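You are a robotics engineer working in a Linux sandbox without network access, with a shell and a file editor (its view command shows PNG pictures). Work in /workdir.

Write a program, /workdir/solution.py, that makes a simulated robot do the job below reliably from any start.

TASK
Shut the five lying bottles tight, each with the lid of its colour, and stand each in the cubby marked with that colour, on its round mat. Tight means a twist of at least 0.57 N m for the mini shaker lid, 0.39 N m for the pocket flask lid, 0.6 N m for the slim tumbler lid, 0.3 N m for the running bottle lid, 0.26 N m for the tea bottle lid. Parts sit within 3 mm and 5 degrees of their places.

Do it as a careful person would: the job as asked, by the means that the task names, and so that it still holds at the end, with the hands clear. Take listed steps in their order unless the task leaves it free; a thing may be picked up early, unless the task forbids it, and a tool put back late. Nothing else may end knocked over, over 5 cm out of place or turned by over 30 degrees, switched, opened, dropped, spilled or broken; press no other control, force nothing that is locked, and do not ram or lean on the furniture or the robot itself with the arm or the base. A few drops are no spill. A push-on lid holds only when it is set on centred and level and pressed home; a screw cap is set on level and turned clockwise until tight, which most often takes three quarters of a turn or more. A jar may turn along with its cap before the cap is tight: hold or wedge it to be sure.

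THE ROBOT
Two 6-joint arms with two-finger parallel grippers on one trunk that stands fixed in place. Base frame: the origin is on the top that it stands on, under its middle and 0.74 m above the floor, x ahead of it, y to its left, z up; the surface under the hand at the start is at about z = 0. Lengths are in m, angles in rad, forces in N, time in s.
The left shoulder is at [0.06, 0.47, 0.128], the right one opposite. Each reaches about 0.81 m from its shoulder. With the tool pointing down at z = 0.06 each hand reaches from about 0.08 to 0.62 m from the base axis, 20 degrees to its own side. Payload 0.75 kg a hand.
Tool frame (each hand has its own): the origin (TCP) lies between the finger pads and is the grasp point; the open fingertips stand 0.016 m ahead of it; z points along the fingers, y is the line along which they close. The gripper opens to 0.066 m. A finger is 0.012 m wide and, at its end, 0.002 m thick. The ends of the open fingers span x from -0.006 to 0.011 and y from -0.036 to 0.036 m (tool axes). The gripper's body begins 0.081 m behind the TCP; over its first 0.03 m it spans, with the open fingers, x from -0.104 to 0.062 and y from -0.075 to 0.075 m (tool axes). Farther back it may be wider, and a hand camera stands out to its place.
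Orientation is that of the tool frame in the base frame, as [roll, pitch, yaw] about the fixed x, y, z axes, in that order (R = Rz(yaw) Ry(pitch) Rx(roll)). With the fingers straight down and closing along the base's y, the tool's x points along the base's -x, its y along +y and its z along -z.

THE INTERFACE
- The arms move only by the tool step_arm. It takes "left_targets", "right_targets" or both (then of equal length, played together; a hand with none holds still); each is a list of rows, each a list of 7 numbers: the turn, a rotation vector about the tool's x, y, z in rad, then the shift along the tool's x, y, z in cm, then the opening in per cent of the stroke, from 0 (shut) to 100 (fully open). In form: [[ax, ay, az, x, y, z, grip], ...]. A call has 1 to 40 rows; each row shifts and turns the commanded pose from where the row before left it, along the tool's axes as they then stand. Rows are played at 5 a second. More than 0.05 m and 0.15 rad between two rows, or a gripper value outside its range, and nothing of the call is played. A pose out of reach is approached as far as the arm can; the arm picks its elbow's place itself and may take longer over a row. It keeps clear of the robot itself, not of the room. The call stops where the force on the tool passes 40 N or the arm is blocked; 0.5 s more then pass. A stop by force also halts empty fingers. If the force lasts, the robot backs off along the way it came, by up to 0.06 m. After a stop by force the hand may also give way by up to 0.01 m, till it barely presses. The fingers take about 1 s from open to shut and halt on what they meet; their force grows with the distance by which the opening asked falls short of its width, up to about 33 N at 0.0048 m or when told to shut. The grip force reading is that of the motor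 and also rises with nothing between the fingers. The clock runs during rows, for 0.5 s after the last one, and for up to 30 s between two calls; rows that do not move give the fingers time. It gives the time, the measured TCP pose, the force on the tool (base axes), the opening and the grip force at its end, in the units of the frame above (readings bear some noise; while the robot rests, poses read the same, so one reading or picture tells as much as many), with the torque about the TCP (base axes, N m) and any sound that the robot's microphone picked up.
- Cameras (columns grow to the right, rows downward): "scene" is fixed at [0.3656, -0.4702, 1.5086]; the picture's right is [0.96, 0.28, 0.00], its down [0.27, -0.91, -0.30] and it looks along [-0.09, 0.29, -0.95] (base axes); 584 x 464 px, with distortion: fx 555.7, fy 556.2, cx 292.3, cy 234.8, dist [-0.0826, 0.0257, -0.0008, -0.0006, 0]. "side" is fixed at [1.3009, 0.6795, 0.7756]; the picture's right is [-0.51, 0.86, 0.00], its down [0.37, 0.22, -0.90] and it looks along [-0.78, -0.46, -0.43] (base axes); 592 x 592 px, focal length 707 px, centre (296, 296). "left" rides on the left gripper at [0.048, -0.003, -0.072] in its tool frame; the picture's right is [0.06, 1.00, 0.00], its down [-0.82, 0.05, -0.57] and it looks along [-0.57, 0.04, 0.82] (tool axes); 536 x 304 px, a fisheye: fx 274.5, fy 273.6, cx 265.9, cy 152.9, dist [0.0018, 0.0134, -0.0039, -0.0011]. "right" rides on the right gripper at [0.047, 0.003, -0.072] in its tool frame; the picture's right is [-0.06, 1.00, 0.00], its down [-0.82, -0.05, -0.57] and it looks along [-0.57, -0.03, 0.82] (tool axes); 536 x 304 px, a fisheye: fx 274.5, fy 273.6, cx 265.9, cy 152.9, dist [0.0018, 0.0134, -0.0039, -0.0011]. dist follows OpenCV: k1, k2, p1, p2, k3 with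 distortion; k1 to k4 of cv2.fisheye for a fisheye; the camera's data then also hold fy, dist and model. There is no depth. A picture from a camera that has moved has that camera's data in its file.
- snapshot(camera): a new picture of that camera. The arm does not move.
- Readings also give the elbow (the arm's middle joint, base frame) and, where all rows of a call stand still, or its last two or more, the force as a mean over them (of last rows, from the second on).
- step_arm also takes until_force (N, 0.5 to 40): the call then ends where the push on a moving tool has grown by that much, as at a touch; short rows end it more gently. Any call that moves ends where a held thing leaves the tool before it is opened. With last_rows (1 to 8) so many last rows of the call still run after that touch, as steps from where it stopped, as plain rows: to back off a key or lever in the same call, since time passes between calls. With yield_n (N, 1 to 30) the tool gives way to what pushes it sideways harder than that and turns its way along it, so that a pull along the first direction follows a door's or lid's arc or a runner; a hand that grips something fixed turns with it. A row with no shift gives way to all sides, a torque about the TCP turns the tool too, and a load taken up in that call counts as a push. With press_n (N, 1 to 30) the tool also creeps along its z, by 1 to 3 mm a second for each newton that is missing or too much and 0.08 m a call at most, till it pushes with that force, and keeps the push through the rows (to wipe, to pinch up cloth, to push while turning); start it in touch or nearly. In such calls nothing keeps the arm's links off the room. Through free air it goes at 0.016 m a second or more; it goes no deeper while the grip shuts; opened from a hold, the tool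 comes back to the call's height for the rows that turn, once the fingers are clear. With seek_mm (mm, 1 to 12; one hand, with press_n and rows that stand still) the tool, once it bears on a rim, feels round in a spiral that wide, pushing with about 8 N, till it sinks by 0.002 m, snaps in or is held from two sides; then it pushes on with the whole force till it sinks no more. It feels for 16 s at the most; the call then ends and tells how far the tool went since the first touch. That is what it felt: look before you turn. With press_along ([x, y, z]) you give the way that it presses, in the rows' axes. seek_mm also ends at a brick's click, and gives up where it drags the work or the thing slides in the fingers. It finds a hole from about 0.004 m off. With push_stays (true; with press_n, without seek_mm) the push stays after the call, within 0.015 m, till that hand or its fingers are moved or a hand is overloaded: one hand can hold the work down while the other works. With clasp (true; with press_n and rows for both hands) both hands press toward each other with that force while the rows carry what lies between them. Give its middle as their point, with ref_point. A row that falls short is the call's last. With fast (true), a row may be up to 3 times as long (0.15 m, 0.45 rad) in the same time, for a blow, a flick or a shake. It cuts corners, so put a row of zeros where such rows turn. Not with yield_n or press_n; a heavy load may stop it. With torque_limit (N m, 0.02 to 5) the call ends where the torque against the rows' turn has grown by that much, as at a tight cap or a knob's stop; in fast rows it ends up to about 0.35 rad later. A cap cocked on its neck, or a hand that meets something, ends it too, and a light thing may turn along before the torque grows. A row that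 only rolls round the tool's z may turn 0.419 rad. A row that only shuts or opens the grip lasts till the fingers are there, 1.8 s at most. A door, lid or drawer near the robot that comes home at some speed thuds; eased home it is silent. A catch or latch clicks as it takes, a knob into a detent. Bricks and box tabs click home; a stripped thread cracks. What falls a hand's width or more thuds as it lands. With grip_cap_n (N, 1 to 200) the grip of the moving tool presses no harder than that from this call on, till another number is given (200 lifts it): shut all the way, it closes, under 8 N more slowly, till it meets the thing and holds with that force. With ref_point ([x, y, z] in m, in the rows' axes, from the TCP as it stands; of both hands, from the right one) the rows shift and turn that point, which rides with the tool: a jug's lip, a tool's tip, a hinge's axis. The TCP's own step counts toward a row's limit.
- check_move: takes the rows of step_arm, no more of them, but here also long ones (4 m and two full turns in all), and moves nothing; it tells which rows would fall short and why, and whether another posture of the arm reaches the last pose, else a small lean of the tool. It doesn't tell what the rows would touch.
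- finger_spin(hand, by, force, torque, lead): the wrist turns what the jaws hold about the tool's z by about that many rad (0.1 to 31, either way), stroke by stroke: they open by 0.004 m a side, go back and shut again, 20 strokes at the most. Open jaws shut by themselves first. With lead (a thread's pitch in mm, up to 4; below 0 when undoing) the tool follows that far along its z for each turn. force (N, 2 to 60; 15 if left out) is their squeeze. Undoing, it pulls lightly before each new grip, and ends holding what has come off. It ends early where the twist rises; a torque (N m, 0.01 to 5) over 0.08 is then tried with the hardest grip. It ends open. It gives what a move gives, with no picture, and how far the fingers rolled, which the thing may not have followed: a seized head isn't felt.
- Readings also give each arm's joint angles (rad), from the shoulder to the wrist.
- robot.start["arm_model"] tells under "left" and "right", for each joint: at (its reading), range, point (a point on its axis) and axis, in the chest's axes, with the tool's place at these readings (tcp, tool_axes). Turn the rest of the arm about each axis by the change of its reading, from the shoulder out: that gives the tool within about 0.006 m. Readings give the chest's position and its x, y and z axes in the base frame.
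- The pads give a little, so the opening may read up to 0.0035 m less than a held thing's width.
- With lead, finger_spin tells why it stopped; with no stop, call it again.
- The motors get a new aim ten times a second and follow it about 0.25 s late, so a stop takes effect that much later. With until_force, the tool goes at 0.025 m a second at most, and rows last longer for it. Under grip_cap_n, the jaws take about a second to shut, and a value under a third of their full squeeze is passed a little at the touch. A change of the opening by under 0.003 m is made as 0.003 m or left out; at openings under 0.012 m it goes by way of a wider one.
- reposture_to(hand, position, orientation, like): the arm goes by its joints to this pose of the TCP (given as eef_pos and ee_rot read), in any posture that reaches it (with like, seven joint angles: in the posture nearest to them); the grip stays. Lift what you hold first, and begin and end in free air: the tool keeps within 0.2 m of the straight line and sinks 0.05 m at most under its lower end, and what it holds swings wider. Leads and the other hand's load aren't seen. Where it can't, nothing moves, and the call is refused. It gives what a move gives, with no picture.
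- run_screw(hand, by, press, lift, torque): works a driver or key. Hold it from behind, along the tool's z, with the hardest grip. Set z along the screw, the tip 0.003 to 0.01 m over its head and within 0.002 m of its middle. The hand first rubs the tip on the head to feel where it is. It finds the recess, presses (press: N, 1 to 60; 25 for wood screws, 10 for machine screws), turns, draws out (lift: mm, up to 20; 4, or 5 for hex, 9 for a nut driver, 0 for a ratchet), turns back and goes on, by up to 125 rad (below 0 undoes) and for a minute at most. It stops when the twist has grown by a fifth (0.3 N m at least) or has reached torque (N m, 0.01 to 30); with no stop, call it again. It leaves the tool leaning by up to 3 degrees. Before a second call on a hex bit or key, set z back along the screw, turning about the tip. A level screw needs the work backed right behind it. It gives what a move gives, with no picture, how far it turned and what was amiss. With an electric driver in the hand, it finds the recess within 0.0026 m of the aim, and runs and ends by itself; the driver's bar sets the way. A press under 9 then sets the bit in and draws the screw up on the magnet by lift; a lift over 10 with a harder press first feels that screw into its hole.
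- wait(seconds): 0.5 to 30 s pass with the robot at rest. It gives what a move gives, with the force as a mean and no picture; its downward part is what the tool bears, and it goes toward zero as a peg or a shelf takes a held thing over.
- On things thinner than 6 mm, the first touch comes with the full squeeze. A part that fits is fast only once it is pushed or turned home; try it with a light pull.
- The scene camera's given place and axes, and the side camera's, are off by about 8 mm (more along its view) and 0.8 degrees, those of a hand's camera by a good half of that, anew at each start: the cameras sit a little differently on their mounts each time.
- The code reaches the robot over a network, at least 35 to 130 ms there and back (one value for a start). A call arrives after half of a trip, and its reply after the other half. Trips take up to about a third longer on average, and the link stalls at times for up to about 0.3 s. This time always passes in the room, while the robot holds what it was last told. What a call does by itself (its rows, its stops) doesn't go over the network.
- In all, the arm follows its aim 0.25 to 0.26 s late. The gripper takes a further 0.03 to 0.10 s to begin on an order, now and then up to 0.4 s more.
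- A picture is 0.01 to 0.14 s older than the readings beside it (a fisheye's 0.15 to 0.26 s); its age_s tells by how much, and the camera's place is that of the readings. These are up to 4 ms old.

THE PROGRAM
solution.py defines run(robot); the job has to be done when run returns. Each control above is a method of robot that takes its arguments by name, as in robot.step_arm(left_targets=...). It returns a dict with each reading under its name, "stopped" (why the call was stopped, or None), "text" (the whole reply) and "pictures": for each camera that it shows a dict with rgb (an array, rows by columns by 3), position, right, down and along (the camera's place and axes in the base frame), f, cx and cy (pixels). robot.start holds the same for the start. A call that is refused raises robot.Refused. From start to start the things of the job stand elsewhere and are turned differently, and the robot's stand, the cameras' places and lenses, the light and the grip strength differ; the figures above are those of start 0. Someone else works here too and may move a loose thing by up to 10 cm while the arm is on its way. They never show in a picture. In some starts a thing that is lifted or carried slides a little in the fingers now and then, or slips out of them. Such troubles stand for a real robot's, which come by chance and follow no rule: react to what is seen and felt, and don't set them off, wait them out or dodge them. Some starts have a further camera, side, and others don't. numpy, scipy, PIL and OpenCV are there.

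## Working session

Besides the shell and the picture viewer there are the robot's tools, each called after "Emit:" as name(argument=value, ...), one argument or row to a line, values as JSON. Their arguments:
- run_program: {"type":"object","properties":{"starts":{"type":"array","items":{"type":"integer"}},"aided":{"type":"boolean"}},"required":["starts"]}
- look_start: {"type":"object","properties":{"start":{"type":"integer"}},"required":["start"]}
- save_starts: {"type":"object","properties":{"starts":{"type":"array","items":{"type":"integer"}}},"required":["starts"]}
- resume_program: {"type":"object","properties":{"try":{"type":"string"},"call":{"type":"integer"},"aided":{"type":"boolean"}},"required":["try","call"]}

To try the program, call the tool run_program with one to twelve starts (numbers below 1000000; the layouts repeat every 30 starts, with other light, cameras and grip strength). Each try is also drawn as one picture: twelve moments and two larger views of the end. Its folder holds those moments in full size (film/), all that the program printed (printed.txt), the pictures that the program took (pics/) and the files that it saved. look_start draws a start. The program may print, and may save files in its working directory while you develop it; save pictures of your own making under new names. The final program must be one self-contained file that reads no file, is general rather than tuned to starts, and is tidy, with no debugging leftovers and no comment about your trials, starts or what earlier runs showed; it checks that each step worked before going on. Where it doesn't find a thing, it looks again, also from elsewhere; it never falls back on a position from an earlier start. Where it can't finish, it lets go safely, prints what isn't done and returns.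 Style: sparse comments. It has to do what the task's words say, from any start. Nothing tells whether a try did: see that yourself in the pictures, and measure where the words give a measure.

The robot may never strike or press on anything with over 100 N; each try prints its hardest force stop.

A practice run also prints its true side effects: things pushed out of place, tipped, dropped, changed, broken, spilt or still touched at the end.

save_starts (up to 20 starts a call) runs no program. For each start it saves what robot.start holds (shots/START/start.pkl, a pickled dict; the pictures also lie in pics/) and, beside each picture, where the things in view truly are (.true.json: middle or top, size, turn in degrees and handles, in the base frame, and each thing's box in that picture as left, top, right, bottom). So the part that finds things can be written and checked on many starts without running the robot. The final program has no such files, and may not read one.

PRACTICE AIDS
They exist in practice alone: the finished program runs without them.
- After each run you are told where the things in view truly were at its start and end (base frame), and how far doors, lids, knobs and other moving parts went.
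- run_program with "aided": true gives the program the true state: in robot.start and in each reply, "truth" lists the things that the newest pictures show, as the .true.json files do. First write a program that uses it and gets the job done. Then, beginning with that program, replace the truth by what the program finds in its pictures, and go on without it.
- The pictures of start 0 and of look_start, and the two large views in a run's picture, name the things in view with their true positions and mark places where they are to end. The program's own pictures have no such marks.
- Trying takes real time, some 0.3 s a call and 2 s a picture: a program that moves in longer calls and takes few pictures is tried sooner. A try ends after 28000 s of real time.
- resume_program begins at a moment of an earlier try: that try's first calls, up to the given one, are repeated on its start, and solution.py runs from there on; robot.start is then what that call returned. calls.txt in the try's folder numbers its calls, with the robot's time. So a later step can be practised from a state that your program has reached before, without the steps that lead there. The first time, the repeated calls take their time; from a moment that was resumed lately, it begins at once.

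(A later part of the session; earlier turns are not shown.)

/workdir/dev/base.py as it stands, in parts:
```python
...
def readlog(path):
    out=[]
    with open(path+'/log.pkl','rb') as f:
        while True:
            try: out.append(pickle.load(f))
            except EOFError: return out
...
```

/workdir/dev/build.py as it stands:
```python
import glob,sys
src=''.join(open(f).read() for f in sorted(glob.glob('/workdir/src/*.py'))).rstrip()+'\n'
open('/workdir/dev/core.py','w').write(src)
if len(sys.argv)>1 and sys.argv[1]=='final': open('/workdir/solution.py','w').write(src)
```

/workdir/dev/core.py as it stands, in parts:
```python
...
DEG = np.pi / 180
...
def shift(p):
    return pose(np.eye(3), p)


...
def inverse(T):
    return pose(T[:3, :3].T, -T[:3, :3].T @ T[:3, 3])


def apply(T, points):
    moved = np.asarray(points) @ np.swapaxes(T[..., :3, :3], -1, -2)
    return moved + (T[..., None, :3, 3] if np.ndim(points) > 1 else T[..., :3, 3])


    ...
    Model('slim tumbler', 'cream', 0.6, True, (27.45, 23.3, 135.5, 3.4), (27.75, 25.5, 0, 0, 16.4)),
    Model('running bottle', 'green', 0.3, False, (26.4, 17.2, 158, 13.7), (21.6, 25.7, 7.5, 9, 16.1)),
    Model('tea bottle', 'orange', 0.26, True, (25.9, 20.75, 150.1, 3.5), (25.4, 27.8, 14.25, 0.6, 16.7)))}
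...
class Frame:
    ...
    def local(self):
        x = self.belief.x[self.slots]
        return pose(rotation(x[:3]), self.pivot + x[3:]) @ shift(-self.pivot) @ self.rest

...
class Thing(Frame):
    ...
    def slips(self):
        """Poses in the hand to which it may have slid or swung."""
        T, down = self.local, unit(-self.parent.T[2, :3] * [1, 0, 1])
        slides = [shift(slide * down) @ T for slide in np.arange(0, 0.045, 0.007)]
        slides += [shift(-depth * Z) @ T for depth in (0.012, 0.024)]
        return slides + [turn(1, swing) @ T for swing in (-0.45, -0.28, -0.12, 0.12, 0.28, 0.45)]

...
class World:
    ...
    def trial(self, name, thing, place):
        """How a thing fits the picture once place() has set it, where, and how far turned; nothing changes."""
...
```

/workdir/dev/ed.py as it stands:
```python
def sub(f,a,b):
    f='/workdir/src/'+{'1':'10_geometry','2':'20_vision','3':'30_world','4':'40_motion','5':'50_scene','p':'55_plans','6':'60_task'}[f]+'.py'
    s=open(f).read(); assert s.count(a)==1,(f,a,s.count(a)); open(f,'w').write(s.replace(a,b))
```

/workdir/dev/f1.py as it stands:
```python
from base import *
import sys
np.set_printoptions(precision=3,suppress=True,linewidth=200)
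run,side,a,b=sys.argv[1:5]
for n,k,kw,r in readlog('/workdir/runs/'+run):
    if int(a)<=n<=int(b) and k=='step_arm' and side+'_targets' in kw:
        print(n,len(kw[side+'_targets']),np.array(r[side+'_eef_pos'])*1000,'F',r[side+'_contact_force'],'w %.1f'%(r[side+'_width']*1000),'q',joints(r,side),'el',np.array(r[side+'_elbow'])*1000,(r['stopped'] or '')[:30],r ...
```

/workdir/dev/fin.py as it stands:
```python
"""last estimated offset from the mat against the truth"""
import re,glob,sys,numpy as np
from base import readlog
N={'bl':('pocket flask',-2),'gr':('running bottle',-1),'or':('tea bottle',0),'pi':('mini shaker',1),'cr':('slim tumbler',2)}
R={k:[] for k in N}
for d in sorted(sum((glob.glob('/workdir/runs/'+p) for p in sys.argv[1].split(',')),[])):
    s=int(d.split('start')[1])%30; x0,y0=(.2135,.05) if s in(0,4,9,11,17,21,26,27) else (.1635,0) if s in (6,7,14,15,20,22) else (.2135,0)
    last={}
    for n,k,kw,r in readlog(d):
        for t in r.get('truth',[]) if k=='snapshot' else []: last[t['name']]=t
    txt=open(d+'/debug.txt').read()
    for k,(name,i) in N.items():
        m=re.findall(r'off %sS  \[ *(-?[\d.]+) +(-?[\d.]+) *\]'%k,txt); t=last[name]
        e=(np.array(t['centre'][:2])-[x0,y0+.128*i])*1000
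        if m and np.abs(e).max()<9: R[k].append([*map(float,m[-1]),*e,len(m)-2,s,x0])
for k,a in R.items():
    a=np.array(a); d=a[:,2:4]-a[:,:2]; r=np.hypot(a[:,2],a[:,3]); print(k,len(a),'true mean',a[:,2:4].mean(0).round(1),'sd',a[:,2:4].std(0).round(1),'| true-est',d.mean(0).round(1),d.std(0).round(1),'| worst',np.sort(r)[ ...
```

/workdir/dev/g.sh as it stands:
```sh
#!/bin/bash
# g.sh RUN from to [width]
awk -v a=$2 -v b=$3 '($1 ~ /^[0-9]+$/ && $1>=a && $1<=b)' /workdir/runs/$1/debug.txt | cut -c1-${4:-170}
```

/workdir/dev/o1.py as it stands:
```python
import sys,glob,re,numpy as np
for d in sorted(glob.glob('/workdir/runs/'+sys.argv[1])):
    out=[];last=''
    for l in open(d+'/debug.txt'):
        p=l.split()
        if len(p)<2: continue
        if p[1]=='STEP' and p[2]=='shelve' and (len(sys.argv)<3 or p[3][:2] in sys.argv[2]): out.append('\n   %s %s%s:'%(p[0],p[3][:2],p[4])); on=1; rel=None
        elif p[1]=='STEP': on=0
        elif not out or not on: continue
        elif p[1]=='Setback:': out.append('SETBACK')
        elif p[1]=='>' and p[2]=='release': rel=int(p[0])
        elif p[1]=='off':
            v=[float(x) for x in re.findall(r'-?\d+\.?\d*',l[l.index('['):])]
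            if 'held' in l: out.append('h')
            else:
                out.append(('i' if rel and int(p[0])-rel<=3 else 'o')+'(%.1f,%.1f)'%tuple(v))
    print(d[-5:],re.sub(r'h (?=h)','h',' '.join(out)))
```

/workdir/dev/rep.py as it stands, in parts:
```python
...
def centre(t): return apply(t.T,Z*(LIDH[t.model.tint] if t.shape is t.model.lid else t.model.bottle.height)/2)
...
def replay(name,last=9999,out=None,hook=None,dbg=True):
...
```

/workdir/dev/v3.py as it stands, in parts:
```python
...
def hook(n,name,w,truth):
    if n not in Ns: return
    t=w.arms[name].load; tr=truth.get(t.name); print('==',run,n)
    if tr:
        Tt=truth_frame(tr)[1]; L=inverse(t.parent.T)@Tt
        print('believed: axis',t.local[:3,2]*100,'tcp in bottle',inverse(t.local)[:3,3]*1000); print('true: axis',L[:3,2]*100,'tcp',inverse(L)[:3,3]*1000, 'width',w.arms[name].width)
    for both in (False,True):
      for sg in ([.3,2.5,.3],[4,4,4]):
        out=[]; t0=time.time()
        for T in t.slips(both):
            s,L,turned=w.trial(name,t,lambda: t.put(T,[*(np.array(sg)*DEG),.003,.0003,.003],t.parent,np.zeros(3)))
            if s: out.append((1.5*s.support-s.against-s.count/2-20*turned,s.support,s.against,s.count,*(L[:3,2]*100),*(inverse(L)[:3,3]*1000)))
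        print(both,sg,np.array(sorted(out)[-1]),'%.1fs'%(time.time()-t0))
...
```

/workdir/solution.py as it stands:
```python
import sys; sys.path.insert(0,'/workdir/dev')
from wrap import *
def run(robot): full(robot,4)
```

```bash
cd /workdir/dev; OMP_NUM_THREADS=1 timeout 560 python3 - <<'E' 2>&1 | tail -32
from rep import *
def hook(n,name,w,truth):
    if n==566:
        w.robot=None; pickle.dump((w,truth),open('/tmp/s566.pkl','wb'))
        t=w.arms[name].load; tr=truth['running bottle']; trl=truth['running bottle lid']
        A=inverse(w.arms[name].T)
        print('true centre in tool',apply(A,np.array(tr['centre']))*1000,'lid',apply(A,np.array(trl['centre']))*1000,'believed',apply(A,centre(t))*1000,t.local[:3,2].round(2)*100)
        for askew in (.3*DEG,4*DEG):
            for T in t.slips():
                s,L,turned=w.trial(name,t,partial(t.slip_to,T,askew))
                print((apply(T,Z*.079)*1000),s and (s.count,round(s.support),round(s.against)),apply(L,Z*.079)*1000,'%.2f'%turned)
replay('034_start60029',566,None,hook,dbg=False)
E
```

```text
true centre in tool [ 25.4   2.3 -14.4] lid [-58.    1.8 -20.8] believed [23.8  0.2  0.6] [-98.  -1. -19.]
[23.8  0.2  0.6] (71, 9, 59) [25.2  0.3 -1.9] 0.07
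[30.7  0.2  2. ] (71, 9, 57) [27.2  0.3 -3.8] 0.03
[37.5  0.2  3.4] (69, 7, 61) [32.1  0.5 -5.6] 0.03
[44.4  0.2  4.8] (105, 3, 97) [45.7  0.3  3.5] 0.01
[51.2  0.2  6.2] (107, 3, 99) [51.   0.2 -0.8] 0.05
[58.1  0.2  7.6] (128, 2, 123) [58.9  0.1 11.6] 0.01
[65.   0.2  8.9] (142, 3, 139) [69.6  0.3  9.2] 0.01
[ 23.8   0.2 -11.4] (45, 16, 12) [ 23.1   0.1 -19.7] 0.10
[ 23.8   0.2 -23.4] (44, 14, 5) [ 20.5   0.2 -22. ] 0.12
[21.2  0.2 10.9] (78, 13, 60) [19.3  0.1  6.7] 0.37
[22.7  0.2  7.2] (77, 12, 59) [20.7  0.2  3.7] 0.25
[23.6  0.2  3.4] (78, 14, 60) [21.5  0.1  2.7] 0.21
[23.7  0.2 -2.3] (68, 6, 60) [28.7  0.4 -8.3] 0.12
[23.   0.2 -6. ] (73, 3, 67) [ 27.3   0.2 -10.9] 0.23
[21.7  0.2 -9.8] (81, 5, 60) [ 20.6   0.3 -16.1] 0.42
[23.8  0.2  0.6] (75, 11, 56) [23.6  0.5  1. ] 0.18
[30.7  0.2  2. ] (67, 12, 48) [33.3  2.1 -8.1] 0.08
[37.5  0.2  3.4] (83, 10, 59) [40.   8.5 -5.2] 0.21
[44.4  0.2  4.8] (106, 15, 82) [45.6 11.9  9. ] 0.30
[51.2  0.2  6.2] (103, 16, 78) [49.4 15.8  5.9] 0.33
[58.1  0.2  7.6] (122, 9, 111) [59.2 12.7  5.3] 0.22
[65.   0.2  8.9] (145, 4, 140) [70.7  3.3 11. ] 0.07
[ 23.8   0.2 -11.4] (50, 16, 10) [ 21.1   0.2 -20.6] 0.20
[ 23.8   0.2 -23.4] (43, 13, 5) [ 20.2   0.1 -22.1] 0.14
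[21.2  0.2 10.9] (78, 11, 58) [19.4  1.   6.1] 0.34
[22.7  0.2  7.2] (77, 11, 56) [20.4  0.1  3.4] 0.25
[23.6  0.2  3.4] (73, 12, 55) [21.1 -0.1  2.8] 0.22
[23.7  0.2 -2.3] (72, 10, 59) [25.6  0.3 -1.6] 0.09
[23.   0.2 -6. ] (76, 7, 57) [ 23.    0.5 -16. ] 0.38
[21.7  0.2 -9.8] (80, 5, 60) [ 20.8   0.3 -16.2] 0.42
```

```bash
cd /workdir/dev; python3 - <<'E'
from ed import sub
sub('5','''        slides += [shift(-depth * Z) @ T for depth in (0.012, 0.024)]
''','')
E
python3 build.py; cat > d1.py <<'E'
from base import readlog
import glob,numpy as np,sys
D=[]
for d in sorted(glob.glob('/workdir/runs/'+sys.argv[1])):
    last=None
    try: L=list(readlog(d))
    except Exception as e: continue
    for n,k,kw,r in L:
        if k=='step_arm' and kw.get('torque_limit')==0.15:
            side='left' if 'left_targets' in kw else 'right'
            v=(np.array(r[side+'_eef_pos'])-last[side+'_eef_pos'])*1000; D.append(np.hypot(*v[:2]))
            if D[-1]>8: print(d[-14:],n,v.round(1),'w %.1f'%(r[side+'_width']*1000),bool(r['stopped']))
        if 'left_eef_pos' in r: last=r
print(len(D),np.percentile(D,[50,90,99]))
E
python3 d1.py '03[014]_*'
```

```text
034_start60029 548 [-10.1   8.8  -1. ] w 42.9 False
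034_start60029 557 [-16.2  16.2   0.2] w 39.9 True
527 [1.7205 3.3838 5.0815]
```

Emit:
run_program(
  starts=[60002,60018,60023,61021,61022,61023,61025,61028,61030,61038,61043,61044],
  aided=true,
)

```text
start 60002: the program ran to its end; ended at 1262 s after 700 calls; force stops 0; side effects: none; picture: runs/035_start60002/film.png
truly, at the start (base frame, m): mini shaker middle [0.336, -0.409, 0.028], turned 77.0 degrees; pocket flask middle [0.43, 0.309, 0.024], turned 84.0 degrees; slim tumbler middle [0.353, -0.227, 0.027], turned 84.0 degrees; running bottle middle [0.379, 0.4, 0.027], turned 95.0 degrees; tea bottle middle [0.371, -0.306, 0.026], turned 88.0 degrees; mini shaker lid middle [0.469, 0.028, 0.015], turned 80.0 degrees; pocket flask lid middle [0.375, -0.095, 0.016], turned 86.0 degrees; slim tumbler lid middle [0.38, 0.104, 0.014], turned 81.0 degrees; running bottle lid middle [0.451, -0.042, 0.018], turned 92.0 degrees; tea bottle lid middle [0.429, 0.211, 0.014], turned 89.0 degrees
truly, at the end (base frame, m): mini shaker middle [0.213, 0.127, 0.085], turned 148.0 degrees; pocket flask middle [0.214, -0.256, 0.091], turned 29.0 degrees; slim tumbler middle [0.214, 0.256, 0.08], turned 110.0 degrees; running bottle middle [0.214, -0.128, 0.091], turned 39.0 degrees; tea bottle middle [0.212, -0.001, 0.087], turned 155.0 degrees; mini shaker lid middle [0.213, 0.127, 0.156], turned -41.0 degrees; pocket flask lid middle [0.214, -0.256, 0.17], turned -121.0 degrees; slim tumbler lid middle [0.214, 0.256, 0.145], turned -136.0 degrees; running bottle lid middle [0.214, -0.128, 0.172], turned 80.0 degrees; tea bottle lid middle [0.212, -0.001, 0.16], turned -162.0 degrees
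end 700 1262.2 real 2383

start 60018: the program ran to its end; ended at 1355 s after 738 calls; force stops 0; side effects: none; picture: runs/035_start60018/film.png
truly, at the start (base frame, m): mini shaker middle [0.304, -0.423, 0.028], turned 79.0 degrees; pocket flask middle [0.424, 0.278, 0.024], turned 91.0 degrees; slim tumbler middle [0.444, -0.208, 0.027], turned 95.0 degrees; running bottle middle [0.317, 0.436, 0.027], turned 86.0 degrees; tea bottle middle [0.433, -0.32, 0.026], turned 97.0 degrees; mini shaker lid middle [0.422, 0.019, 0.015], turned 82.0 degrees; pocket flask lid middle [0.419, -0.13, 0.016], turned 93.0 degrees; slim tumbler lid middle [0.409, 0.122, 0.014], turned 92.0 degrees; running bottle lid middle [0.318, -0.012, 0.018], turned 83.0 degrees; tea bottle lid middle [0.406, 0.2, 0.014], turned 98.0 degrees
truly, at the end (base frame, m): mini shaker middle [0.213, 0.128, 0.085], turned 135.0 degrees; pocket flask middle [0.213, -0.256, 0.091], turned 22.0 degrees; slim tumbler middle [0.215, 0.256, 0.08], turned 140.0 degrees; running bottle middle [0.213, -0.127, 0.091], turned 39.0 degrees; tea bottle middle [0.215, 0.0, 0.087], turned 147.0 degrees; mini shaker lid middle [0.213, 0.128, 0.156], turned 78.0 degrees; pocket flask lid middle [0.213, -0.256, 0.17], turned 37.0 degrees; slim tumbler lid middle [0.215, 0.256, 0.145], turned 170.0 degrees; running bottle lid middle [0.213, -0.127, 0.172], turned -20.0 degrees; tea bottle lid middle [0.215, 0.0, 0.16], turned 29.0 degrees
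end 738 1354.8 real 2555

start 60023: the program ran to its end; ended at 1445 s after 813 calls; force stops 0; side effects: none; picture: runs/035_start60023/film.png
truly, at the start (base frame, m): mini shaker middle [0.358, -0.427, 0.028], turned 84.0 degrees; pocket flask middle [0.358, 0.315, 0.024], turned 91.0 degrees; slim tumbler middle [0.393, -0.182, 0.027], turned 101.0 degrees; running bottle middle [0.363, 0.425, 0.027], turned 82.0 degrees; tea bottle middle [0.398, -0.272, 0.026], turned 90.0 degrees; mini shaker lid middle [0.439, 0.023, 0.015], turned 87.0 degrees; pocket flask lid middle [0.353, -0.093, 0.016], turned 93.0 degrees; slim tumbler lid middle [0.327, 0.144, 0.014], turned 98.0 degrees; running bottle lid middle [0.339, -0.023, 0.018], turned 79.0 degrees; tea bottle lid middle [0.441, 0.247, 0.014], turned 91.0 degrees
truly, at the end (base frame, m): mini shaker middle [0.214, 0.129, 0.085], turned 142.0 degrees; pocket flask middle [0.215, -0.256, 0.091], turned 29.0 degrees; slim tumbler middle [0.214, 0.255, 0.08], turned 140.0 degrees; running bottle middle [0.213, -0.129, 0.091], turned 31.0 degrees; tea bottle middle [0.213, -0.001, 0.087], turned 156.0 degrees; mini shaker lid middle [0.214, 0.129, 0.156], turned 120.0 degrees; pocket flask lid middle [0.215, -0.256, 0.17], turned -38.0 degrees; slim tumbler lid middle [0.214, 0.255, 0.145], turned -109.0 degrees; running bottle lid middle [0.213, -0.129, 0.172], turned -52.0 degrees; tea bottle lid middle [0.213, -0.001, 0.16], turned 154.0 degrees
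end 813 1444.6 real 2743

start 61021: the program ran to its end; ended at 1264 s after 686 calls; force stops 0; side effects: none; picture: runs/035_start61021/film.png
truly, at the start (base frame, m): mini shaker middle [0.433, -0.413, 0.028], turned 99.0 degrees; pocket flask middle [0.381, 0.29, 0.024], turned 93.0 degrees; slim tumbler middle [0.412, -0.194, 0.027], turned 94.0 degrees; running bottle middle [0.301, 0.434, 0.027], turned 109.0 degrees; tea bottle middle [0.377, -0.298, 0.026], turned 89.0 degrees; mini shaker lid middle [0.393, 0.043, 0.015], turned 102.0 degrees; pocket flask lid middle [0.389, -0.118, 0.016], turned 95.0 degrees; slim tumbler lid middle [0.385, 0.137, 0.014], turned 91.0 degrees; running bottle lid middle [0.478, 0.022, 0.018], turned 106.0 degrees; tea bottle lid middle [0.426, 0.221, 0.014], turned 90.0 degrees
truly, at the end (base frame, m): mini shaker middle [0.214, 0.127, 0.085], turned 106.0 degrees; pocket flask middle [0.213, -0.257, 0.091], turned -3.0 degrees; slim tumbler middle [0.214, 0.256, 0.08], turned 144.0 degrees; running bottle middle [0.214, -0.129, 0.091], turned 39.0 degrees; tea bottle middle [0.214, 0.001, 0.087], turned -75.0 degrees; mini shaker lid middle [0.214, 0.127, 0.156], turned -139.0 degrees; pocket flask lid middle [0.213, -0.257, 0.17], turned 24.0 degrees; slim tumbler lid middle [0.214, 0.256, 0.145], turned -114.0 degrees; running bottle lid middle [0.214, -0.129, 0.172], turned 78.0 degrees; tea bottle lid middle [0.214, 0.001, 0.16], turned -69.0 degrees
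end 686 1264.1 real 2460

start 61022: the program ran to its end; ended at 1335 s after 718 calls; force stops 0; side effects: none; picture: runs/035_start61022/film.png
truly, at the start (base frame, m): mini shaker middle [0.336, -0.409, 0.028], turned 77.0 degrees; pocket flask middle [0.43, 0.309, 0.024], turned 84.0 degrees; slim tumbler middle [0.353, -0.227, 0.027], turned 84.0 degrees; running bottle middle [0.379, 0.4, 0.027], turned 95.0 degrees; tea bottle middle [0.371, -0.306, 0.026], turned 88.0 degrees; mini shaker lid middle [0.469, 0.028, 0.015], turned 80.0 degrees; pocket flask lid middle [0.375, -0.095, 0.016], turned 86.0 degrees; slim tumbler lid middle [0.38, 0.104, 0.014], turned 81.0 degrees; running bottle lid middle [0.451, -0.042, 0.018], turned 92.0 degrees; tea bottle lid middle [0.429, 0.211, 0.014], turned 89.0 degrees
truly, at the end (base frame, m): mini shaker middle [0.215, 0.128, 0.085], turned 148.0 degrees; pocket flask middle [0.214, -0.256, 0.091], turned 33.0 degrees; slim tumbler middle [0.214, 0.257, 0.08], turned 118.0 degrees; running bottle middle [0.213, -0.127, 0.091], turned 29.0 degrees; tea bottle middle [0.213, -0.001, 0.087], turned 157.0 degrees; mini shaker lid middle [0.215, 0.128, 0.156], turned -37.0 degrees; pocket flask lid middle [0.214, -0.256, 0.17], turned -43.0 degrees; slim tumbler lid middle [0.214, 0.257, 0.145], turned -158.0 degrees; running bottle lid middle [0.213, -0.127, 0.172], turned 47.0 degrees; tea bottle lid middle [0.213, -0.001, 0.16], turned -166.0 degrees
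end 718 1335.2 real 2582

start 61023: the program ran to its end; ended at 1357 s after 786 calls; force stops 0; side effects: none; picture: runs/035_start61023/film.png
truly, at the start (base frame, m): mini shaker middle [0.305, -0.413, 0.028], turned 81.0 degrees; pocket flask middle [0.41, 0.28, 0.024], turned 91.0 degrees; slim tumbler middle [0.395, -0.211, 0.027], turned 96.0 degrees; running bottle middle [0.289, 0.399, 0.027], turned 95.0 degrees; tea bottle middle [0.389, -0.31, 0.026], turned 84.0 degrees; mini shaker lid middle [0.412, 0.032, 0.015], turned 84.0 degrees; pocket flask lid middle [0.408, -0.128, 0.016], turned 93.0 degrees; slim tumbler lid middle [0.352, 0.119, 0.014], turned 93.0 degrees; running bottle lid middle [0.361, -0.043, 0.018], turned 92.0 degrees; tea bottle lid middle [0.482, 0.203, 0.014], turned 85.0 degrees
truly, at the end (base frame, m): mini shaker middle [0.214, 0.127, 0.085], turned 148.0 degrees; pocket flask middle [0.214, -0.256, 0.091], turned -4.0 degrees; slim tumbler middle [0.214, 0.256, 0.08], turned 155.0 degrees; running bottle middle [0.213, -0.128, 0.091], turned 23.0 degrees; tea bottle middle [0.213, 0.0, 0.087], turned 158.0 degrees; mini shaker lid middle [0.214, 0.127, 0.156], turned -128.0 degrees; pocket flask lid middle [0.214, -0.256, 0.17], turned 19.0 degrees; slim tumbler lid middle [0.214, 0.256, 0.145], turned -106.0 degrees; running bottle lid middle [0.213, -0.128, 0.172], turned -56.0 degrees; tea bottle lid middle [0.213, 0.0, 0.16], turned 162.0 degrees
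end 786 1357.2 real 2632

start 61025: the program ran to its end; ended at 1154 s after 644 calls; force stops 0; side effects: none; picture: runs/035_start61025/film.png
truly, at the start (base frame, m): mini shaker middle [0.339, -0.427, 0.028], turned 88.0 degrees; pocket flask middle [0.399, 0.293, 0.024], turned 90.0 degrees; slim tumbler middle [0.355, -0.2, 0.027], turned 83.0 degrees; running bottle middle [0.41, 0.376, 0.027], turned 92.0 degrees; tea bottle middle [0.416, -0.321, 0.026], turned 88.0 degrees; mini shaker lid middle [0.39, 0.027, 0.015], turned 91.0 degrees; pocket flask lid middle [0.389, -0.114, 0.016], turned 92.0 degrees; slim tumbler lid middle [0.389, 0.13, 0.014], turned 80.0 degrees; running bottle lid middle [0.46, -0.069, 0.018], turned 89.0 degrees; tea bottle lid middle [0.479, 0.196, 0.014], turned 89.0 degrees
truly, at the end (base frame, m): mini shaker middle [0.214, 0.128, 0.085], turned 125.0 degrees; pocket flask middle [0.214, -0.257, 0.091], turned 13.0 degrees; slim tumbler middle [0.214, 0.256, 0.08], turned 127.0 degrees; running bottle middle [0.214, -0.129, 0.091], turned 26.0 degrees; tea bottle middle [0.213, 0.0, 0.087], turned -107.0 degrees; mini shaker lid middle [0.214, 0.128, 0.156], turned -145.0 degrees; pocket flask lid middle [0.214, -0.257, 0.17], turned 51.0 degrees; slim tumbler lid middle [0.214, 0.256, 0.145], turned -151.0 degrees; running bottle lid middle [0.214, -0.129, 0.172], turned -58.0 degrees; tea bottle lid middle [0.213, 0.0, 0.16], turned -56.0 degrees
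end 644 1153.7 real 2230

start 61028: the program ran to its end; ended at 1375 s after 752 calls; force stops 0; side effects: none; picture: runs/035_start61028/film.png
truly, at the start (base frame, m): mini shaker middle [0.325, -0.472, 0.028], turned 95.0 degrees; pocket flask middle [0.37, 0.3, 0.024], turned 87.0 degrees; slim tumbler middle [0.426, -0.198, 0.027], turned 85.0 degrees; running bottle middle [0.341, 0.45, 0.027], turned 101.0 degrees; tea bottle middle [0.388, -0.302, 0.026], turned 84.0 degrees; mini shaker lid middle [0.316, -0.014, 0.015], turned 98.0 degrees; pocket flask lid middle [0.333, -0.106, 0.016], turned 89.0 degrees; slim tumbler lid middle [0.448, 0.133, 0.014], turned 82.0 degrees; running bottle lid middle [0.461, 0.018, 0.018], turned 98.0 degrees; tea bottle lid middle [0.479, 0.211, 0.014], turned 85.0 degrees
truly, at the end (base frame, m): mini shaker middle [0.214, 0.128, 0.085], turned 137.0 degrees; pocket flask middle [0.213, -0.256, 0.091], turned 36.0 degrees; slim tumbler middle [0.214, 0.256, 0.08], turned 137.0 degrees; running bottle middle [0.212, -0.128, 0.091], turned 33.0 degrees; tea bottle middle [0.213, 0.001, 0.087], turned -90.0 degrees; mini shaker lid middle [0.214, 0.128, 0.156], turned -143.0 degrees; pocket flask lid middle [0.213, -0.256, 0.17], turned 48.0 degrees; slim tumbler lid middle [0.214, 0.256, 0.145], turned -130.0 degrees; running bottle lid middle [0.212, -0.128, 0.172], turned 55.0 degrees; tea bottle lid middle [0.213, 0.001, 0.16], turned -73.0 degrees
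end 752 1374.5 real 2601

start 61030: the program ran to its end; ended at 1202 s after 661 calls; force stops 0; side effects: none; picture: runs/035_start61030/film.png
truly, at the start (base frame, m): mini shaker middle [0.277, -0.398, 0.028], turned 86.0 degrees; pocket flask middle [0.406, 0.313, 0.024], turned 85.0 degrees; slim tumbler middle [0.393, -0.194, 0.027], turned 98.0 degrees; running bottle middle [0.37, 0.428, 0.027], turned 87.0 degrees; tea bottle middle [0.422, -0.32, 0.026], turned 92.0 degrees; mini shaker lid middle [0.347, 0.055, 0.015], turned 89.0 degrees; pocket flask lid middle [0.359, -0.092, 0.016], turned 87.0 degrees; slim tumbler lid middle [0.341, 0.135, 0.014], turned 95.0 degrees; running bottle lid middle [0.384, -0.02, 0.018], turned 84.0 degrees; tea bottle lid middle [0.443, 0.201, 0.014], turned 93.0 degrees
truly, at the end (base frame, m): mini shaker middle [0.216, 0.128, 0.085], turned 140.0 degrees; pocket flask middle [0.215, -0.257, 0.091], turned 28.0 degrees; slim tumbler middle [0.215, 0.256, 0.08], turned 107.0 degrees; running bottle middle [0.214, -0.127, 0.091], turned 28.0 degrees; tea bottle middle [0.214, -0.001, 0.087], turned 111.0 degrees; mini shaker lid middle [0.216, 0.128, 0.156], turned -142.0 degrees; pocket flask lid middle [0.215, -0.257, 0.17], turned -123.0 degrees; slim tumbler lid middle [0.215, 0.256, 0.145], turned 174.0 degrees; running bottle lid middle [0.214, -0.127, 0.172], turned -63.0 degrees; tea bottle lid middle [0.214, -0.001, 0.16], turned -127.0 degrees
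end 661 1201.5 real 2293

start 61038: the program ran to its end; ended at 1277 s after 708 calls; force stops 0; side effects: none; picture: runs/035_start61038/film.png
truly, at the start (base frame, m): mini shaker middle [0.304, -0.423, 0.028], turned 79.0 degrees; pocket flask middle [0.424, 0.278, 0.024], turned 91.0 degrees; slim tumbler middle [0.444, -0.208, 0.027], turned 95.0 degrees; running bottle middle [0.317, 0.436, 0.027], turned 86.0 degrees; tea bottle middle [0.433, -0.32, 0.026], turned 97.0 degrees; mini shaker lid middle [0.422, 0.019, 0.015], turned 82.0 degrees; pocket flask lid middle [0.419, -0.13, 0.016], turned 93.0 degrees; slim tumbler lid middle [0.409, 0.122, 0.014], turned 92.0 degrees; running bottle lid middle [0.318, -0.012, 0.018], turned 83.0 degrees; tea bottle lid middle [0.406, 0.2, 0.014], turned 98.0 degrees
truly, at the end (base frame, m): mini shaker middle [0.214, 0.128, 0.085], turned 140.0 degrees; pocket flask middle [0.214, -0.257, 0.091], turned 21.0 degrees; slim tumbler middle [0.215, 0.256, 0.08], turned 139.0 degrees; running bottle middle [0.213, -0.127, 0.091], turned 40.0 degrees; tea bottle middle [0.214, -0.001, 0.087], turned 145.0 degrees; mini shaker lid middle [0.214, 0.128, 0.156], turned 39.0 degrees; pocket flask lid middle [0.214, -0.257, 0.17], turned 35.0 degrees; slim tumbler lid middle [0.215, 0.256, 0.145], turned 169.0 degrees; running bottle lid middle [0.213, -0.127, 0.172], turned -3.0 degrees; tea bottle lid middle [0.214, -0.001, 0.16], turned -110.0 degrees
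end 708 1277.2 real 2452

start 61043: the program ran to its end; ended at 1506 s after 819 calls; force stops 1, the hardest at 43 N; side effects: none; picture: runs/035_start61043/film.png
truly, at the start (base frame, m): mini shaker middle [0.358, -0.427, 0.028], turned 84.0 degrees; pocket flask middle [0.358, 0.315, 0.024], turned 91.0 degrees; slim tumbler middle [0.393, -0.182, 0.027], turned 101.0 degrees; running bottle middle [0.363, 0.425, 0.027], turned 82.0 degrees; tea bottle middle [0.398, -0.272, 0.026], turned 90.0 degrees; mini shaker lid middle [0.439, 0.023, 0.015], turned 87.0 degrees; pocket flask lid middle [0.353, -0.093, 0.016], turned 93.0 degrees; slim tumbler lid middle [0.327, 0.144, 0.014], turned 98.0 degrees; running bottle lid middle [0.339, -0.023, 0.018], turned 79.0 degrees; tea bottle lid middle [0.441, 0.247, 0.014], turned 91.0 degrees
truly, at the end (base frame, m): mini shaker middle [0.214, 0.127, 0.085], turned 140.0 degrees; pocket flask middle [0.213, -0.256, 0.091], turned 36.0 degrees; slim tumbler middle [0.215, 0.256, 0.08], turned 160.0 degrees; running bottle middle [0.214, -0.127, 0.091], turned 38.0 degrees; tea bottle middle [0.214, -0.001, 0.087], turned 145.0 degrees; mini shaker lid middle [0.214, 0.127, 0.156], turned 44.0 degrees; pocket flask lid middle [0.213, -0.256, 0.17], turned 37.0 degrees; slim tumbler lid middle [0.215, 0.256, 0.145], turned -91.0 degrees; running bottle lid middle [0.214, -0.127, 0.172], turned 50.0 degrees; tea bottle lid middle [0.214, -0.001, 0.16], turned -42.0 degrees
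94 Setback: the left hand is held back
109 Setback: the right arm was stopped: stopped in row 5 (right hand): the force on the tool passed its limit at 43 N (the readings are from after the stop); the c
end 819 1505.8 real 2801

start 61044: the program ran to its end; ended at 1373 s after 742 calls; force stops 0; side effects: none; picture: runs/035_start61044/film.png
truly, at the start (base frame, m): mini shaker middle [0.33, -0.45, 0.028], turned 88.0 degrees; pocket flask middle [0.384, 0.282, 0.024], turned 92.0 degrees; slim tumbler middle [0.42, -0.201, 0.027], turned 87.0 degrees; running bottle middle [0.353, 0.436, 0.027], turned 101.0 degrees; tea bottle middle [0.387, -0.313, 0.026], turned 93.0 degrees; mini shaker lid middle [0.38, 0.005, 0.015], turned 91.0 degrees; pocket flask lid middle [0.385, -0.126, 0.016], turned 94.0 degrees; slim tumbler lid middle [0.435, 0.131, 0.014], turned 84.0 degrees; running bottle lid middle [0.477, 0.006, 0.018], turned 98.0 degrees; tea bottle lid middle [0.402, 0.208, 0.014], turned 94.0 degrees
truly, at the end (base frame, m): mini shaker middle [0.215, 0.128, 0.085], turned 142.0 degrees; pocket flask middle [0.213, -0.257, 0.091], turned 30.0 degrees; slim tumbler middle [0.214, 0.255, 0.08], turned 109.0 degrees; running bottle middle [0.213, -0.129, 0.091], turned 39.0 degrees; tea bottle middle [0.215, 0.0, 0.087], turned 120.0 degrees; mini shaker lid middle [0.215, 0.128, 0.156], turned 64.0 degrees; pocket flask lid middle [0.213, -0.257, 0.17], turned 34.0 degrees; slim tumbler lid middle [0.214, 0.255, 0.145], turned -137.0 degrees; running bottle lid middle [0.213, -0.129, 0.172], turned 103.0 degrees; tea bottle lid middle [0.215, 0.0, 0.16], turned 107.0 degrees
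end 742 1373.1 real 2620
```

```bash
cd /workdir/dev; python3 build.py final; cp ../solution.py solution_035.py; head -5 ../solution.py; sh g.sh 035_start61043 44 128 160 | grep -v Traceback
```

```text
"""Screws the matching lid onto each of five lying bottles and stands it in the cubby of its colour."""
import itertools
from functools import partial

import cv2
44   glide r [ 0.2  0.3 -0.4  0.1 -0.2 -0. ] q3 1.46
46   glide r [-1.7 -1.2 -1.7 -0.2  0.5  0.3] q3 1.43
47 look right d0.9 cr*:72/0(-5,2,-1) or:26/0(-16,5,-0) blL:83/0(-6,3,-0) grL:12/0(-5,3,0) 
47 > stand right
49 look right d2.1 bl:11/2(-6,4,-0) cr*:62/8(-7,3,1) crL*:4/3(-6,3,-1) orL:22/0(-7,3,0) 
49 > lower right
50   glide r [-1.3  1.  -0.2  0.2  0.   0.2] q3 1.45
51   glide r [ 0.4 -0.5 -0.   0.   0.1 -0. ] q3 1.45
52   glide r [ 0.9 -0.3 -1.6 -0.3  0.1 -0.2] q3 1.45
53   glide r [ 0.2 -0.8 -1.  -0.4  0.2  0. ] q3 1.45
54   glide r [-0.3  0.1 -2.   0.1  0.   0. ] q3 1.45
55   glide r [0.2 1.  3.  0.6 0.  0.3] q3 1.44
55 > release right
57 look right d0.6 rack:7/1 bl:18/1(-6,3,-0) cr:64/13(-7,2,-0) orL:30/5(-6,3,0) 
57 > close_on right cr
58   glide r [ 2.  -0.1  0.5  0.  -0.1 -0.2] q3 1.42
59   glide r [ 0.8 -0.3  1.4  0.3  0.1  0. ] q3 1.42
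60   glide r [-0.1  1.1  0.5  0.   0.1 -0.1] q3 1.42
61   glide r [-0.3  1.   0.1 -0.  -0.  -0.1] q3 1.42
62   glide r [-1.2  0.3 -0.8  0.1 -0.3  0.1] q3 1.43
63 > set_on left cr crL
65 look left d1.6 rack:25/0 bl:14/1(-6,2,-0) cr*:30/1(-6,4,1) crL*:63/1(-6,3,-0) 
66   glide l [ 0.8 -0.1  0.9 -0.1  0.2  0.3] q3 0.82
67 look left d0.6 rack:22/0 bl:12/0(-6,2,-0) cr*:11/1(-6,4,2) crL*:51/3(-5,3,-1) 
68   glide l [ 0.6 -2.3 -0.9 -0.3  0.   0. ] q3 0.84
69   glide l [-0.2 -0.5 -0.2  0.2 -0.2  0.1] q3 0.84
70 look left d0.1 rack:21/0 bl:11/0(-6,2,-0) cr*:12/2(-6,3,2) crL*:55/3(-5,3,-1) 
71   glide l [-0.2 -0.1  0.9 -0.2 -0.5 -0.1] q3 0.92
71 > screw left crS
73   glide l [-3.1  1.   1.7  0.3 -0.1 -0.2] q3 0.91
74   glide l [ 0.2 -0.6  0.1 -0.1  0.2  0. ] q3 0.90
77   roll 3.13 of 3.14 {'torque_limit': 0.15}  tw 0.18 hw 50.8 turned 0.0 
80   glide l [ 1.7  1.2 -0.4 -0.2  0.2  0.2] q3 0.90
81   glide l [ 1.2 -0.2 -0.2 -0.  -0.3  0.3] q3 0.90
83   roll 3.14 of 3.15 {'torque_limit': 0.15}  tw 0.14 hw 50.8 turned 3.1 
85   glide l [-0.2 -1.4 -1.9  0.1 -0.3 -0.2] q3 0.93
87   glide l [-0.1  0.9  0.7  0.2 -0.2 -0.1] q3 0.93
89   roll 2.78 of 3.14 {'torque_limit': 0.15} STOP tw -0.43 hw 49.9 turned 6.3 
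91   glide l [ 0.2 -0.1  4.  -0.3 -0.3  0.1] q3 0.97
92   glide l [-0.4  1.3  1.6 -0.1  0.2  0.3] q3 0.97
94   glide l [-22.8 -18.5   3.2  -1.5   0.3  -2.8] q3 0.97
94 Setback: the left hand is held back
94 > let_go
94 > free_hand left
95   glide l [43.4 37.9 -2.9  2.7 -0.8  6.3] q3 0.83
95 > free_hand right
97   glide r [-7.6  2.8 -8.5 -0.9 -0.   1.2] q3 1.50
98 > put_aside right
98 > stand right
101   slip crS [ 4.1 23.5]
101 look right d0.0 crS*:56/2(-7,0,3) 
102   glide r [-1.9 -0.7  0.5 -0.  -0.1 -0.1] q3 2.16
102 > lower right
103   glide r [-1.9  0.1  0.2 -0.3  0.5 -0.4] q3 2.15
104   glide r [-0.9 -0.3 -0.6 -0.1  0.2 -0.2] q3 2.15
105   glide r [ 0.2 -0.  -0.2  0.1 -0.2 -0. ] q3 2.14
106   glide r [ 0.4  0.1 -0.5  0.  -0.1 -0. ] q3 2.14
107   glide r [ 1.1  0.4  5.6 -0.5  0.6  0. ] q3 2.13
107 > release right
109   event None stopped in row 5 (right hand): the force on the tool passed its limit at 43 N (the readings are from after the stop); the commanded pose is now
109 Setback: the right arm was stopped: stopped in row 5 (right hand): the force on the tool passed its limit at 43 N (the readings are from after the stop); th
109 > free_hand right
110   glide r [-2.5 -0.6  0.7 -0.  -0.3  0.2] q3 2.10
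112 > survey
113 look scene d0.6 pi:48/0(-9,2,-0) bl:46/1(-6,3,-0) crS:31/0(-7,4,-0) gr:47/1(-6,1,-1) or:39/2(-8,4,-0) piL:23/0(-7,2,0) blL:56/0(-8,2,-0) grL:27/0(-7,4,0) or
115 look left d0.1 bl:46/0(-6,3,-0) gr:75/1(-6,2,-1) 
117 look left d0.8 bl:51/0(-5,3,-0) gr:50/0(-6,2,-1) piL:31/0(-5,1,0) orL:51/1(-5,2,0) 
119 look left d0.9 rack:162/0 pi:28/4(-8,5,-0|2d) bl:79/0(-6,3,-0) gr:13/0(-7,2,-1) or:38/2(-6,2,-0) blL:43/0(-7,4,-0) grL:18/0(-6,2,0) orL:51/6(-6,2,0) 
122 look right d0.4 rack:8/0 pi:76/0(-7,1,-0) or:47/0(-6,3,-0) blL:58/0(-6,3,-0) grL:8/1(-6,2,0) 
124 look right d0.9 pi:69/0(-7,2,-0) crS:11/0(-6,5,-0) or:69/0(-6,3,-0) piL:29/0(-6,1,0) orL:7/1(-6,2,0) 
126 look right d1.5 rack:171/0 pi:11/0(-6,1,-0) bl:43/5(-6,3,-0) gr:26/1(-7,2,-1) or:76/0(-6,3,-0) blL:7/0(-7,3,-0) grL:23/0(-6,2,0) orL:42/0(-6,3,0) 
127 > next_step
128 look scene d0.4 pi:47/0(-8,1,-0) bl:46/1(-6,3,-0) crS:29/2(-6,4,-0) gr:48/0(-7,1,-1) or:39/3(-6,3,-0) piL:22/0(-6,2,0) blL:56/0(-7,2,-0) grL:27/0(-7,4,0) or
128 STEP shut crS r 280.8 
128 > pick right crS
```

```bash
cd /workdir/dev; python3 fin.py '035_*'; python3 o1.py '035_*' or; python3 f1.py 035_start61043 left 66 112 | cut -c1-150; echo; python3 f1.py 035_start61043 right 66 112 | cut -c1-150
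```

```text
bl 12 true mean [ 0.3 -0.4] sd [0.7 0.5] | true-est [-0.4  0.1] [0.5 0.3] | worst [1.1 1.1 1.5 1.8] re-entries 1.2
gr 12 true mean [-0.2  0.1] sd [0.6 0.9] | true-est [-0.6  0.3] [0.5 0.2] | worst [1.1 1.1 1.1 1.5] re-entries 2.2
or 12 true mean [ 0.1 -0.3] sd [0.9 0.7] | true-est [-0.1 -0.3] [0.3 0.4] | worst [1.1 1.5 1.5 1.8] re-entries 1.5
pi 12 true mean [ 0.7 -0.3] sd [0.8 0.6] | true-est [ 0.5 -0.1] [0.3 0.3] | worst [1.1 1.5 1.5 2.5] re-entries 1.2
cr 12 true mean [ 0.8 -0.1] sd [0.5 0.5] | true-est [0.2 0. ] [0.4 0.3] | worst [1.5 1.5 1.5 1.5] re-entries 1.3
60002 
   93 orl: hhh i(-1.5,-0.9) hh i(-1.2,-0.6) o(-1.1,-0.4) o(-1.0,-0.2)
60018 
   363 orl: hh i(-1.5,-0.3) hhhh i(0.7,0.3) o(0.9,0.2) o(1.3,0.3)
60023 
   427 orl: hhhhh i(-1.7,-0.3) hhhh i(-0.8,-1.1) o(-0.6,-1.1) o(-0.5,-1.0)
61021 
   231 orr: hh i(0.2,0.5) o(0.5,0.6) o(0.9,0.5)
61022 
   106 orl: h i(-0.9,-0.2) o(-0.8,-0.3) o(-0.6,-0.1)
61023 
   303 orl: hhh i(-1.4,-1.2) hhhhh i(-0.8,0.5) o(-0.7,0.4) o(-0.2,0.3)
61025 
   343 orr: hhh i(-0.0,0.8) o(0.0,0.3) o(-0.1,0.0)
61028 
   103 orr: hhhh i(-2.3,1.8) hhh i(-0.6,1.0) o(-0.4,0.8) o(-0.1,0.9)
61030 
   348 orl: h i(-0.4,-0.6) o(-0.3,-0.7) o(-0.0,-0.6)
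61038 
   363 orl: hhh i(-2.8,0.2) hh i(0.0,-0.4) o(-0.1,-0.5) o(0.3,-0.4)
61043 
   431 orl: hh i(-0.0,-0.4) o(0.2,-0.6) o(0.5,-0.5)
61044 
   230 orl: hhh i(0.7,0.8) o(1.0,0.7) o(1.4,0.8)
66 7 [361.7  32.3 170.6] F [-8.8, 14.8, -5.6] w 54.6 q [0.962 0.634 0.817 0.014 1.651 1.316] el [189.1 285.  333.9]  
68 3 [361.5  29.9 167. ] F [9.5, -12.9, 2.5] w 54.6 q [0.969 0.632 0.833 0.007 1.627 1.319] el [188.  284.  334.9]  
69 3 [360.6  31.7 168.4] F [10.7, -15.8, 4.0] w 54.6 q [ 0.97   0.625  0.84  -0.002  1.63   1.321] el [186.1 285.1 336.1]  
71 6 [360.3  32.3 155.7] F [10.5, -14.9, 4.0] w 54.6 q [ 0.97   0.604  0.918 -0.002  1.56   1.321] el [184.  289.1 341.1]  
72 2 [359.5  33.2 155.7] F [2.7, -3.2, 0.4] w 65.4 q [ 0.97   0.602  0.922 -0.002  1.562  1.321] el [184.  289.1 341.1]  
73 4 [359.3  34.1 150.3] F [-10.0, 13.4, -4.5] w 65.4 q [0.953 0.618 0.913 0.042 1.578 1.304] el [189.  288.9 338.2]  
74 3 [362.7  32.5 148.7] F [-9.2, 12.4, -4.2] w 65.4 q [0.948 0.632 0.895 0.051 1.58  1.302] el [191.9 287.1 334.9]  
75 5 [362.9  32.7 148.5] F [-9.4, 12.9, -4.3] w 65.4 q [0.946 0.634 0.892 0.049 1.581 2.522] el [191.9 287.1 334.9]  
76 2 [363.   32.  148.8] F [1.9, -2.2, 0.1] w 54.9 q [0.946 0.634 0.892 0.051 1.58  2.522] el [192.  287.  333.9]  
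77 26 [363.6  31.9 147.1] F [2.5, -3.5, 2.3] w 54.9 q [ 0.944  0.63   0.906  0.052  1.564 -0.613] el [192.2 288.  336.1]  
78 2 [363.9  32.1 147.1] F [-3.9, 4.2, -2.0] w 65.7 q [ 0.944  0.628  0.906  0.052  1.564 -0.614] el [192.2 288.  336.1]  
79 10 [364.6  31.2 147.1] F [1.2, -1.9, -0.2] w 65.7 q [0.944 0.628 0.906 0.052 1.559 2.513] el [192.2 288.  336.1]  
80 3 [365.4  33.7 146.4] F [-7.5, 12.2, -3.7] w 65.7 q [0.944 0.632 0.901 0.044 1.571 2.524] el [192.1 286.9 334.9]  
81 3 [364.3  31.8 146.4] F [1.0, -0.8, 2.0] w 65.7 q [0.951 0.634 0.899 0.033 1.569 2.531] el [190.9 285.9 335. ]  
82 2 [364.1  31.6 146.2] F [7.3, -8.5, 3.4] w 54.9 q [0.953 0.634 0.901 0.033 1.567 2.531] el [190.9 285.9 335. ]  
83 26 [360.   29.8 145.2] F [3.6, -4.8, 2.7] w 54.9 q [ 0.958  0.632  0.906  0.04   1.566 -0.609] el [190.1 286.  335.2]  
84 2 [360.6  30.  145.1] F [2.6, -4.0, 1.2] w 66.0 q [ 0.958  0.632  0.908  0.037  1.566 -0.609] el [190.1 286.  335.2]  
85 3 [360.5  32.3 144.4] F [7.8, -12.7, 1.1] w 66.0 q [ 0.956  0.621  0.929  0.035  1.552 -0.613] el [188.8 288.2 336.9]  
86 10 [360.4  33.1 144. ] F [5.3, -8.8, -0.5] w 66.0 q [0.955 0.618 0.935 0.037 1.548 2.525] el [187.9 289.1 338. ]  
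87 3 [361.1  34.7 146.9] F [-6.1, 7.4, -3.9] w 66.0 q [0.951 0.616 0.929 0.038 1.56  2.525] el [188.9 289.  337.9]  
88 2 [360.1  34.9 147.8] F [-6.0, 8.2, 0.1] w 54.9 q [0.951 0.616 0.927 0.04  1.566 2.525] el [188.9 289.  337.9]  
89 26 [357.8  30.7 146.7] F [-0.1, -0.2, -0.4] w 54.9 q [ 0.958  0.618  0.929  0.045  1.553 -0.251] el [188.  287.9 337.9] stopped in row 24 (left han
90 2 [357.6  30.7 146.9] F [5.4, -7.5, 0.2] w 66.0 q [ 0.958  0.618  0.927  0.045  1.555 -0.237] el [188.  287.9 337.9]  
91 4 [355.6  36.7 149.6] F [9.8, -15.0, 1.9] w 66.0 q [ 0.955  0.59   0.965  0.047  1.546 -0.237] el [184.8 292.9 344. ]  
92 3 [355.1  38.2 147.1] F [-3.5, 4.9, -0.4] w 66.0 q [ 0.951  0.59   0.972  0.052  1.546 -0.237] el [186.1 293.8 344. ]  
93 9 [331.8  18.1 150.2] F [-4.2, -7.6, 2.6] w 65.4 q [1.    0.59  0.965 0.075 1.532 2.52 ] el [176.9 288.  343.9]  
94 6 [332.1  21.1 150.5] F [-8.7, -12.2, 4.7] w 64.8 q [0.997 0.586 0.969 0.075 1.541 2.522] el [177.1 289.  344.9]  
95 8 [379.9  62.9 185.4] F [-10.4, 12.2, -5.5] w 66.0 q [0.892 0.6   0.827 0.035 1.703 2.525] el [196.9 300.  341.9]  
98 25 [276.8 544.  301.9] F [4.6, 0.0, 4.3] w 66.0 q [-0.374 -0.426  1.742  0.052  1.785 -0.363] el [ -5.  445.  426.1]  

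96 2 [361.   46.9  75. ] F [2.6, 1.8, 0.5] w 49.9 q [ 0.737  0.794  1.424  1.644  1.136 -2.086] el [ 249.1 -297.9  296. ]  
97 12 [369.1   7.4 120.2] F [8.2, 9.1, -6.7] w 49.9 q [ 0.663  0.656  1.503  1.55   1.204 -2.011] el [ 241.  -327.9  330. ]  
99 33 [ 387.9 -346.8  100.5] F [8.6, 2.9, -2.9] w 49.9 q [0.276 0.246 1.719 0.147 1.478 0.63 ] el [ 185.8 -434.   404. ]  
100 33 [ 228.8 -574.4   99.4] F [-0.8, 0.3, 0.5] w 49.9 q [ 0.     0.37   2.168 -0.581  1.883  2.95 ] el [ 223.8 -469.8  385.9]  
102 8 [ 223.  -579.6   99.5] F [-1.4, 0.9, 2.4] w 49.9 q [-0.016  0.614  2.162 -0.658  2.073  3.028] el [ 281.1 -472.9  339. ]  
103 4 [ 223.2 -578.7   91. ] F [-4.9, -0.7, 3.1] w 49.9 q [-0.016  0.649  2.154 -0.648  2.065  3.044] el [ 289.1 -474.   331. ]  
104 4 [ 224.2 -579.    86.1] F [-4.3, -1.2, 3.8] w 49.9 q [-0.016  0.661  2.147 -0.648  2.054  3.047] el [ 290.9 -473.   328. ]  
105 4 [ 225.4 -578.8   82.6] F [-4.1, -1.2, 2.9] w 49.9 q [-0.012  0.67   2.14  -0.644  2.046  3.051] el [ 293.1 -473.1  326.1]  
106 4 [ 225.5 -578.6   78.2] F [-4.3, -0.5, 2.8] w 49.9 q [-0.012  0.686  2.135 -0.642  2.039  3.058] el [ 296.1 -473.   322. ]  
107 4 [ 226.2 -578.4   77.3] F [-7.4, -0.1, 15.2] w 49.9 q [-0.012  0.698  2.129 -0.642  2.046  3.063] el [ 299.  -473.2  318.9]  
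108 2 [ 226.3 -578.7   75.5] F [-0.7, 0.8, 6.4] w 66.0 q [-0.012  0.7    2.128 -0.642  2.04   3.061] el [ 299.  -473.2  318.9]  
109 7 [ 241.3 -570.9   78.3] F [8.7, 1.0, 0.4] w 66.0 q [-0.009  0.737  2.056 -0.62   2.115  3.028] el [ 305.9 -471.9  310.1] stopped in row 5 (right 
110 7 [ 238.9 -571.5  109.2] F [2.0, 0.2, -5.4] w 66.0 q [-0.009  0.634  2.096 -0.648  2.164  2.988] el [ 285.9 -472.1  335. ]  
111 22 [ 332.5 -519.4  209.7] F [0.5, 0.6, -4.4] w 66.0 q [ 0.003  0.194  1.593 -0.3    2.121  1.415] el [ 175.8 -469.9  410.9]  
112 21 [ 273.4 -555.5  299.1] F [6.0, -0.5, 5.5] w 66.0 q [-0.358 -0.412  1.74  -0.026  1.792 -0.239] el [  -0.9 -447.   427. ]  
```

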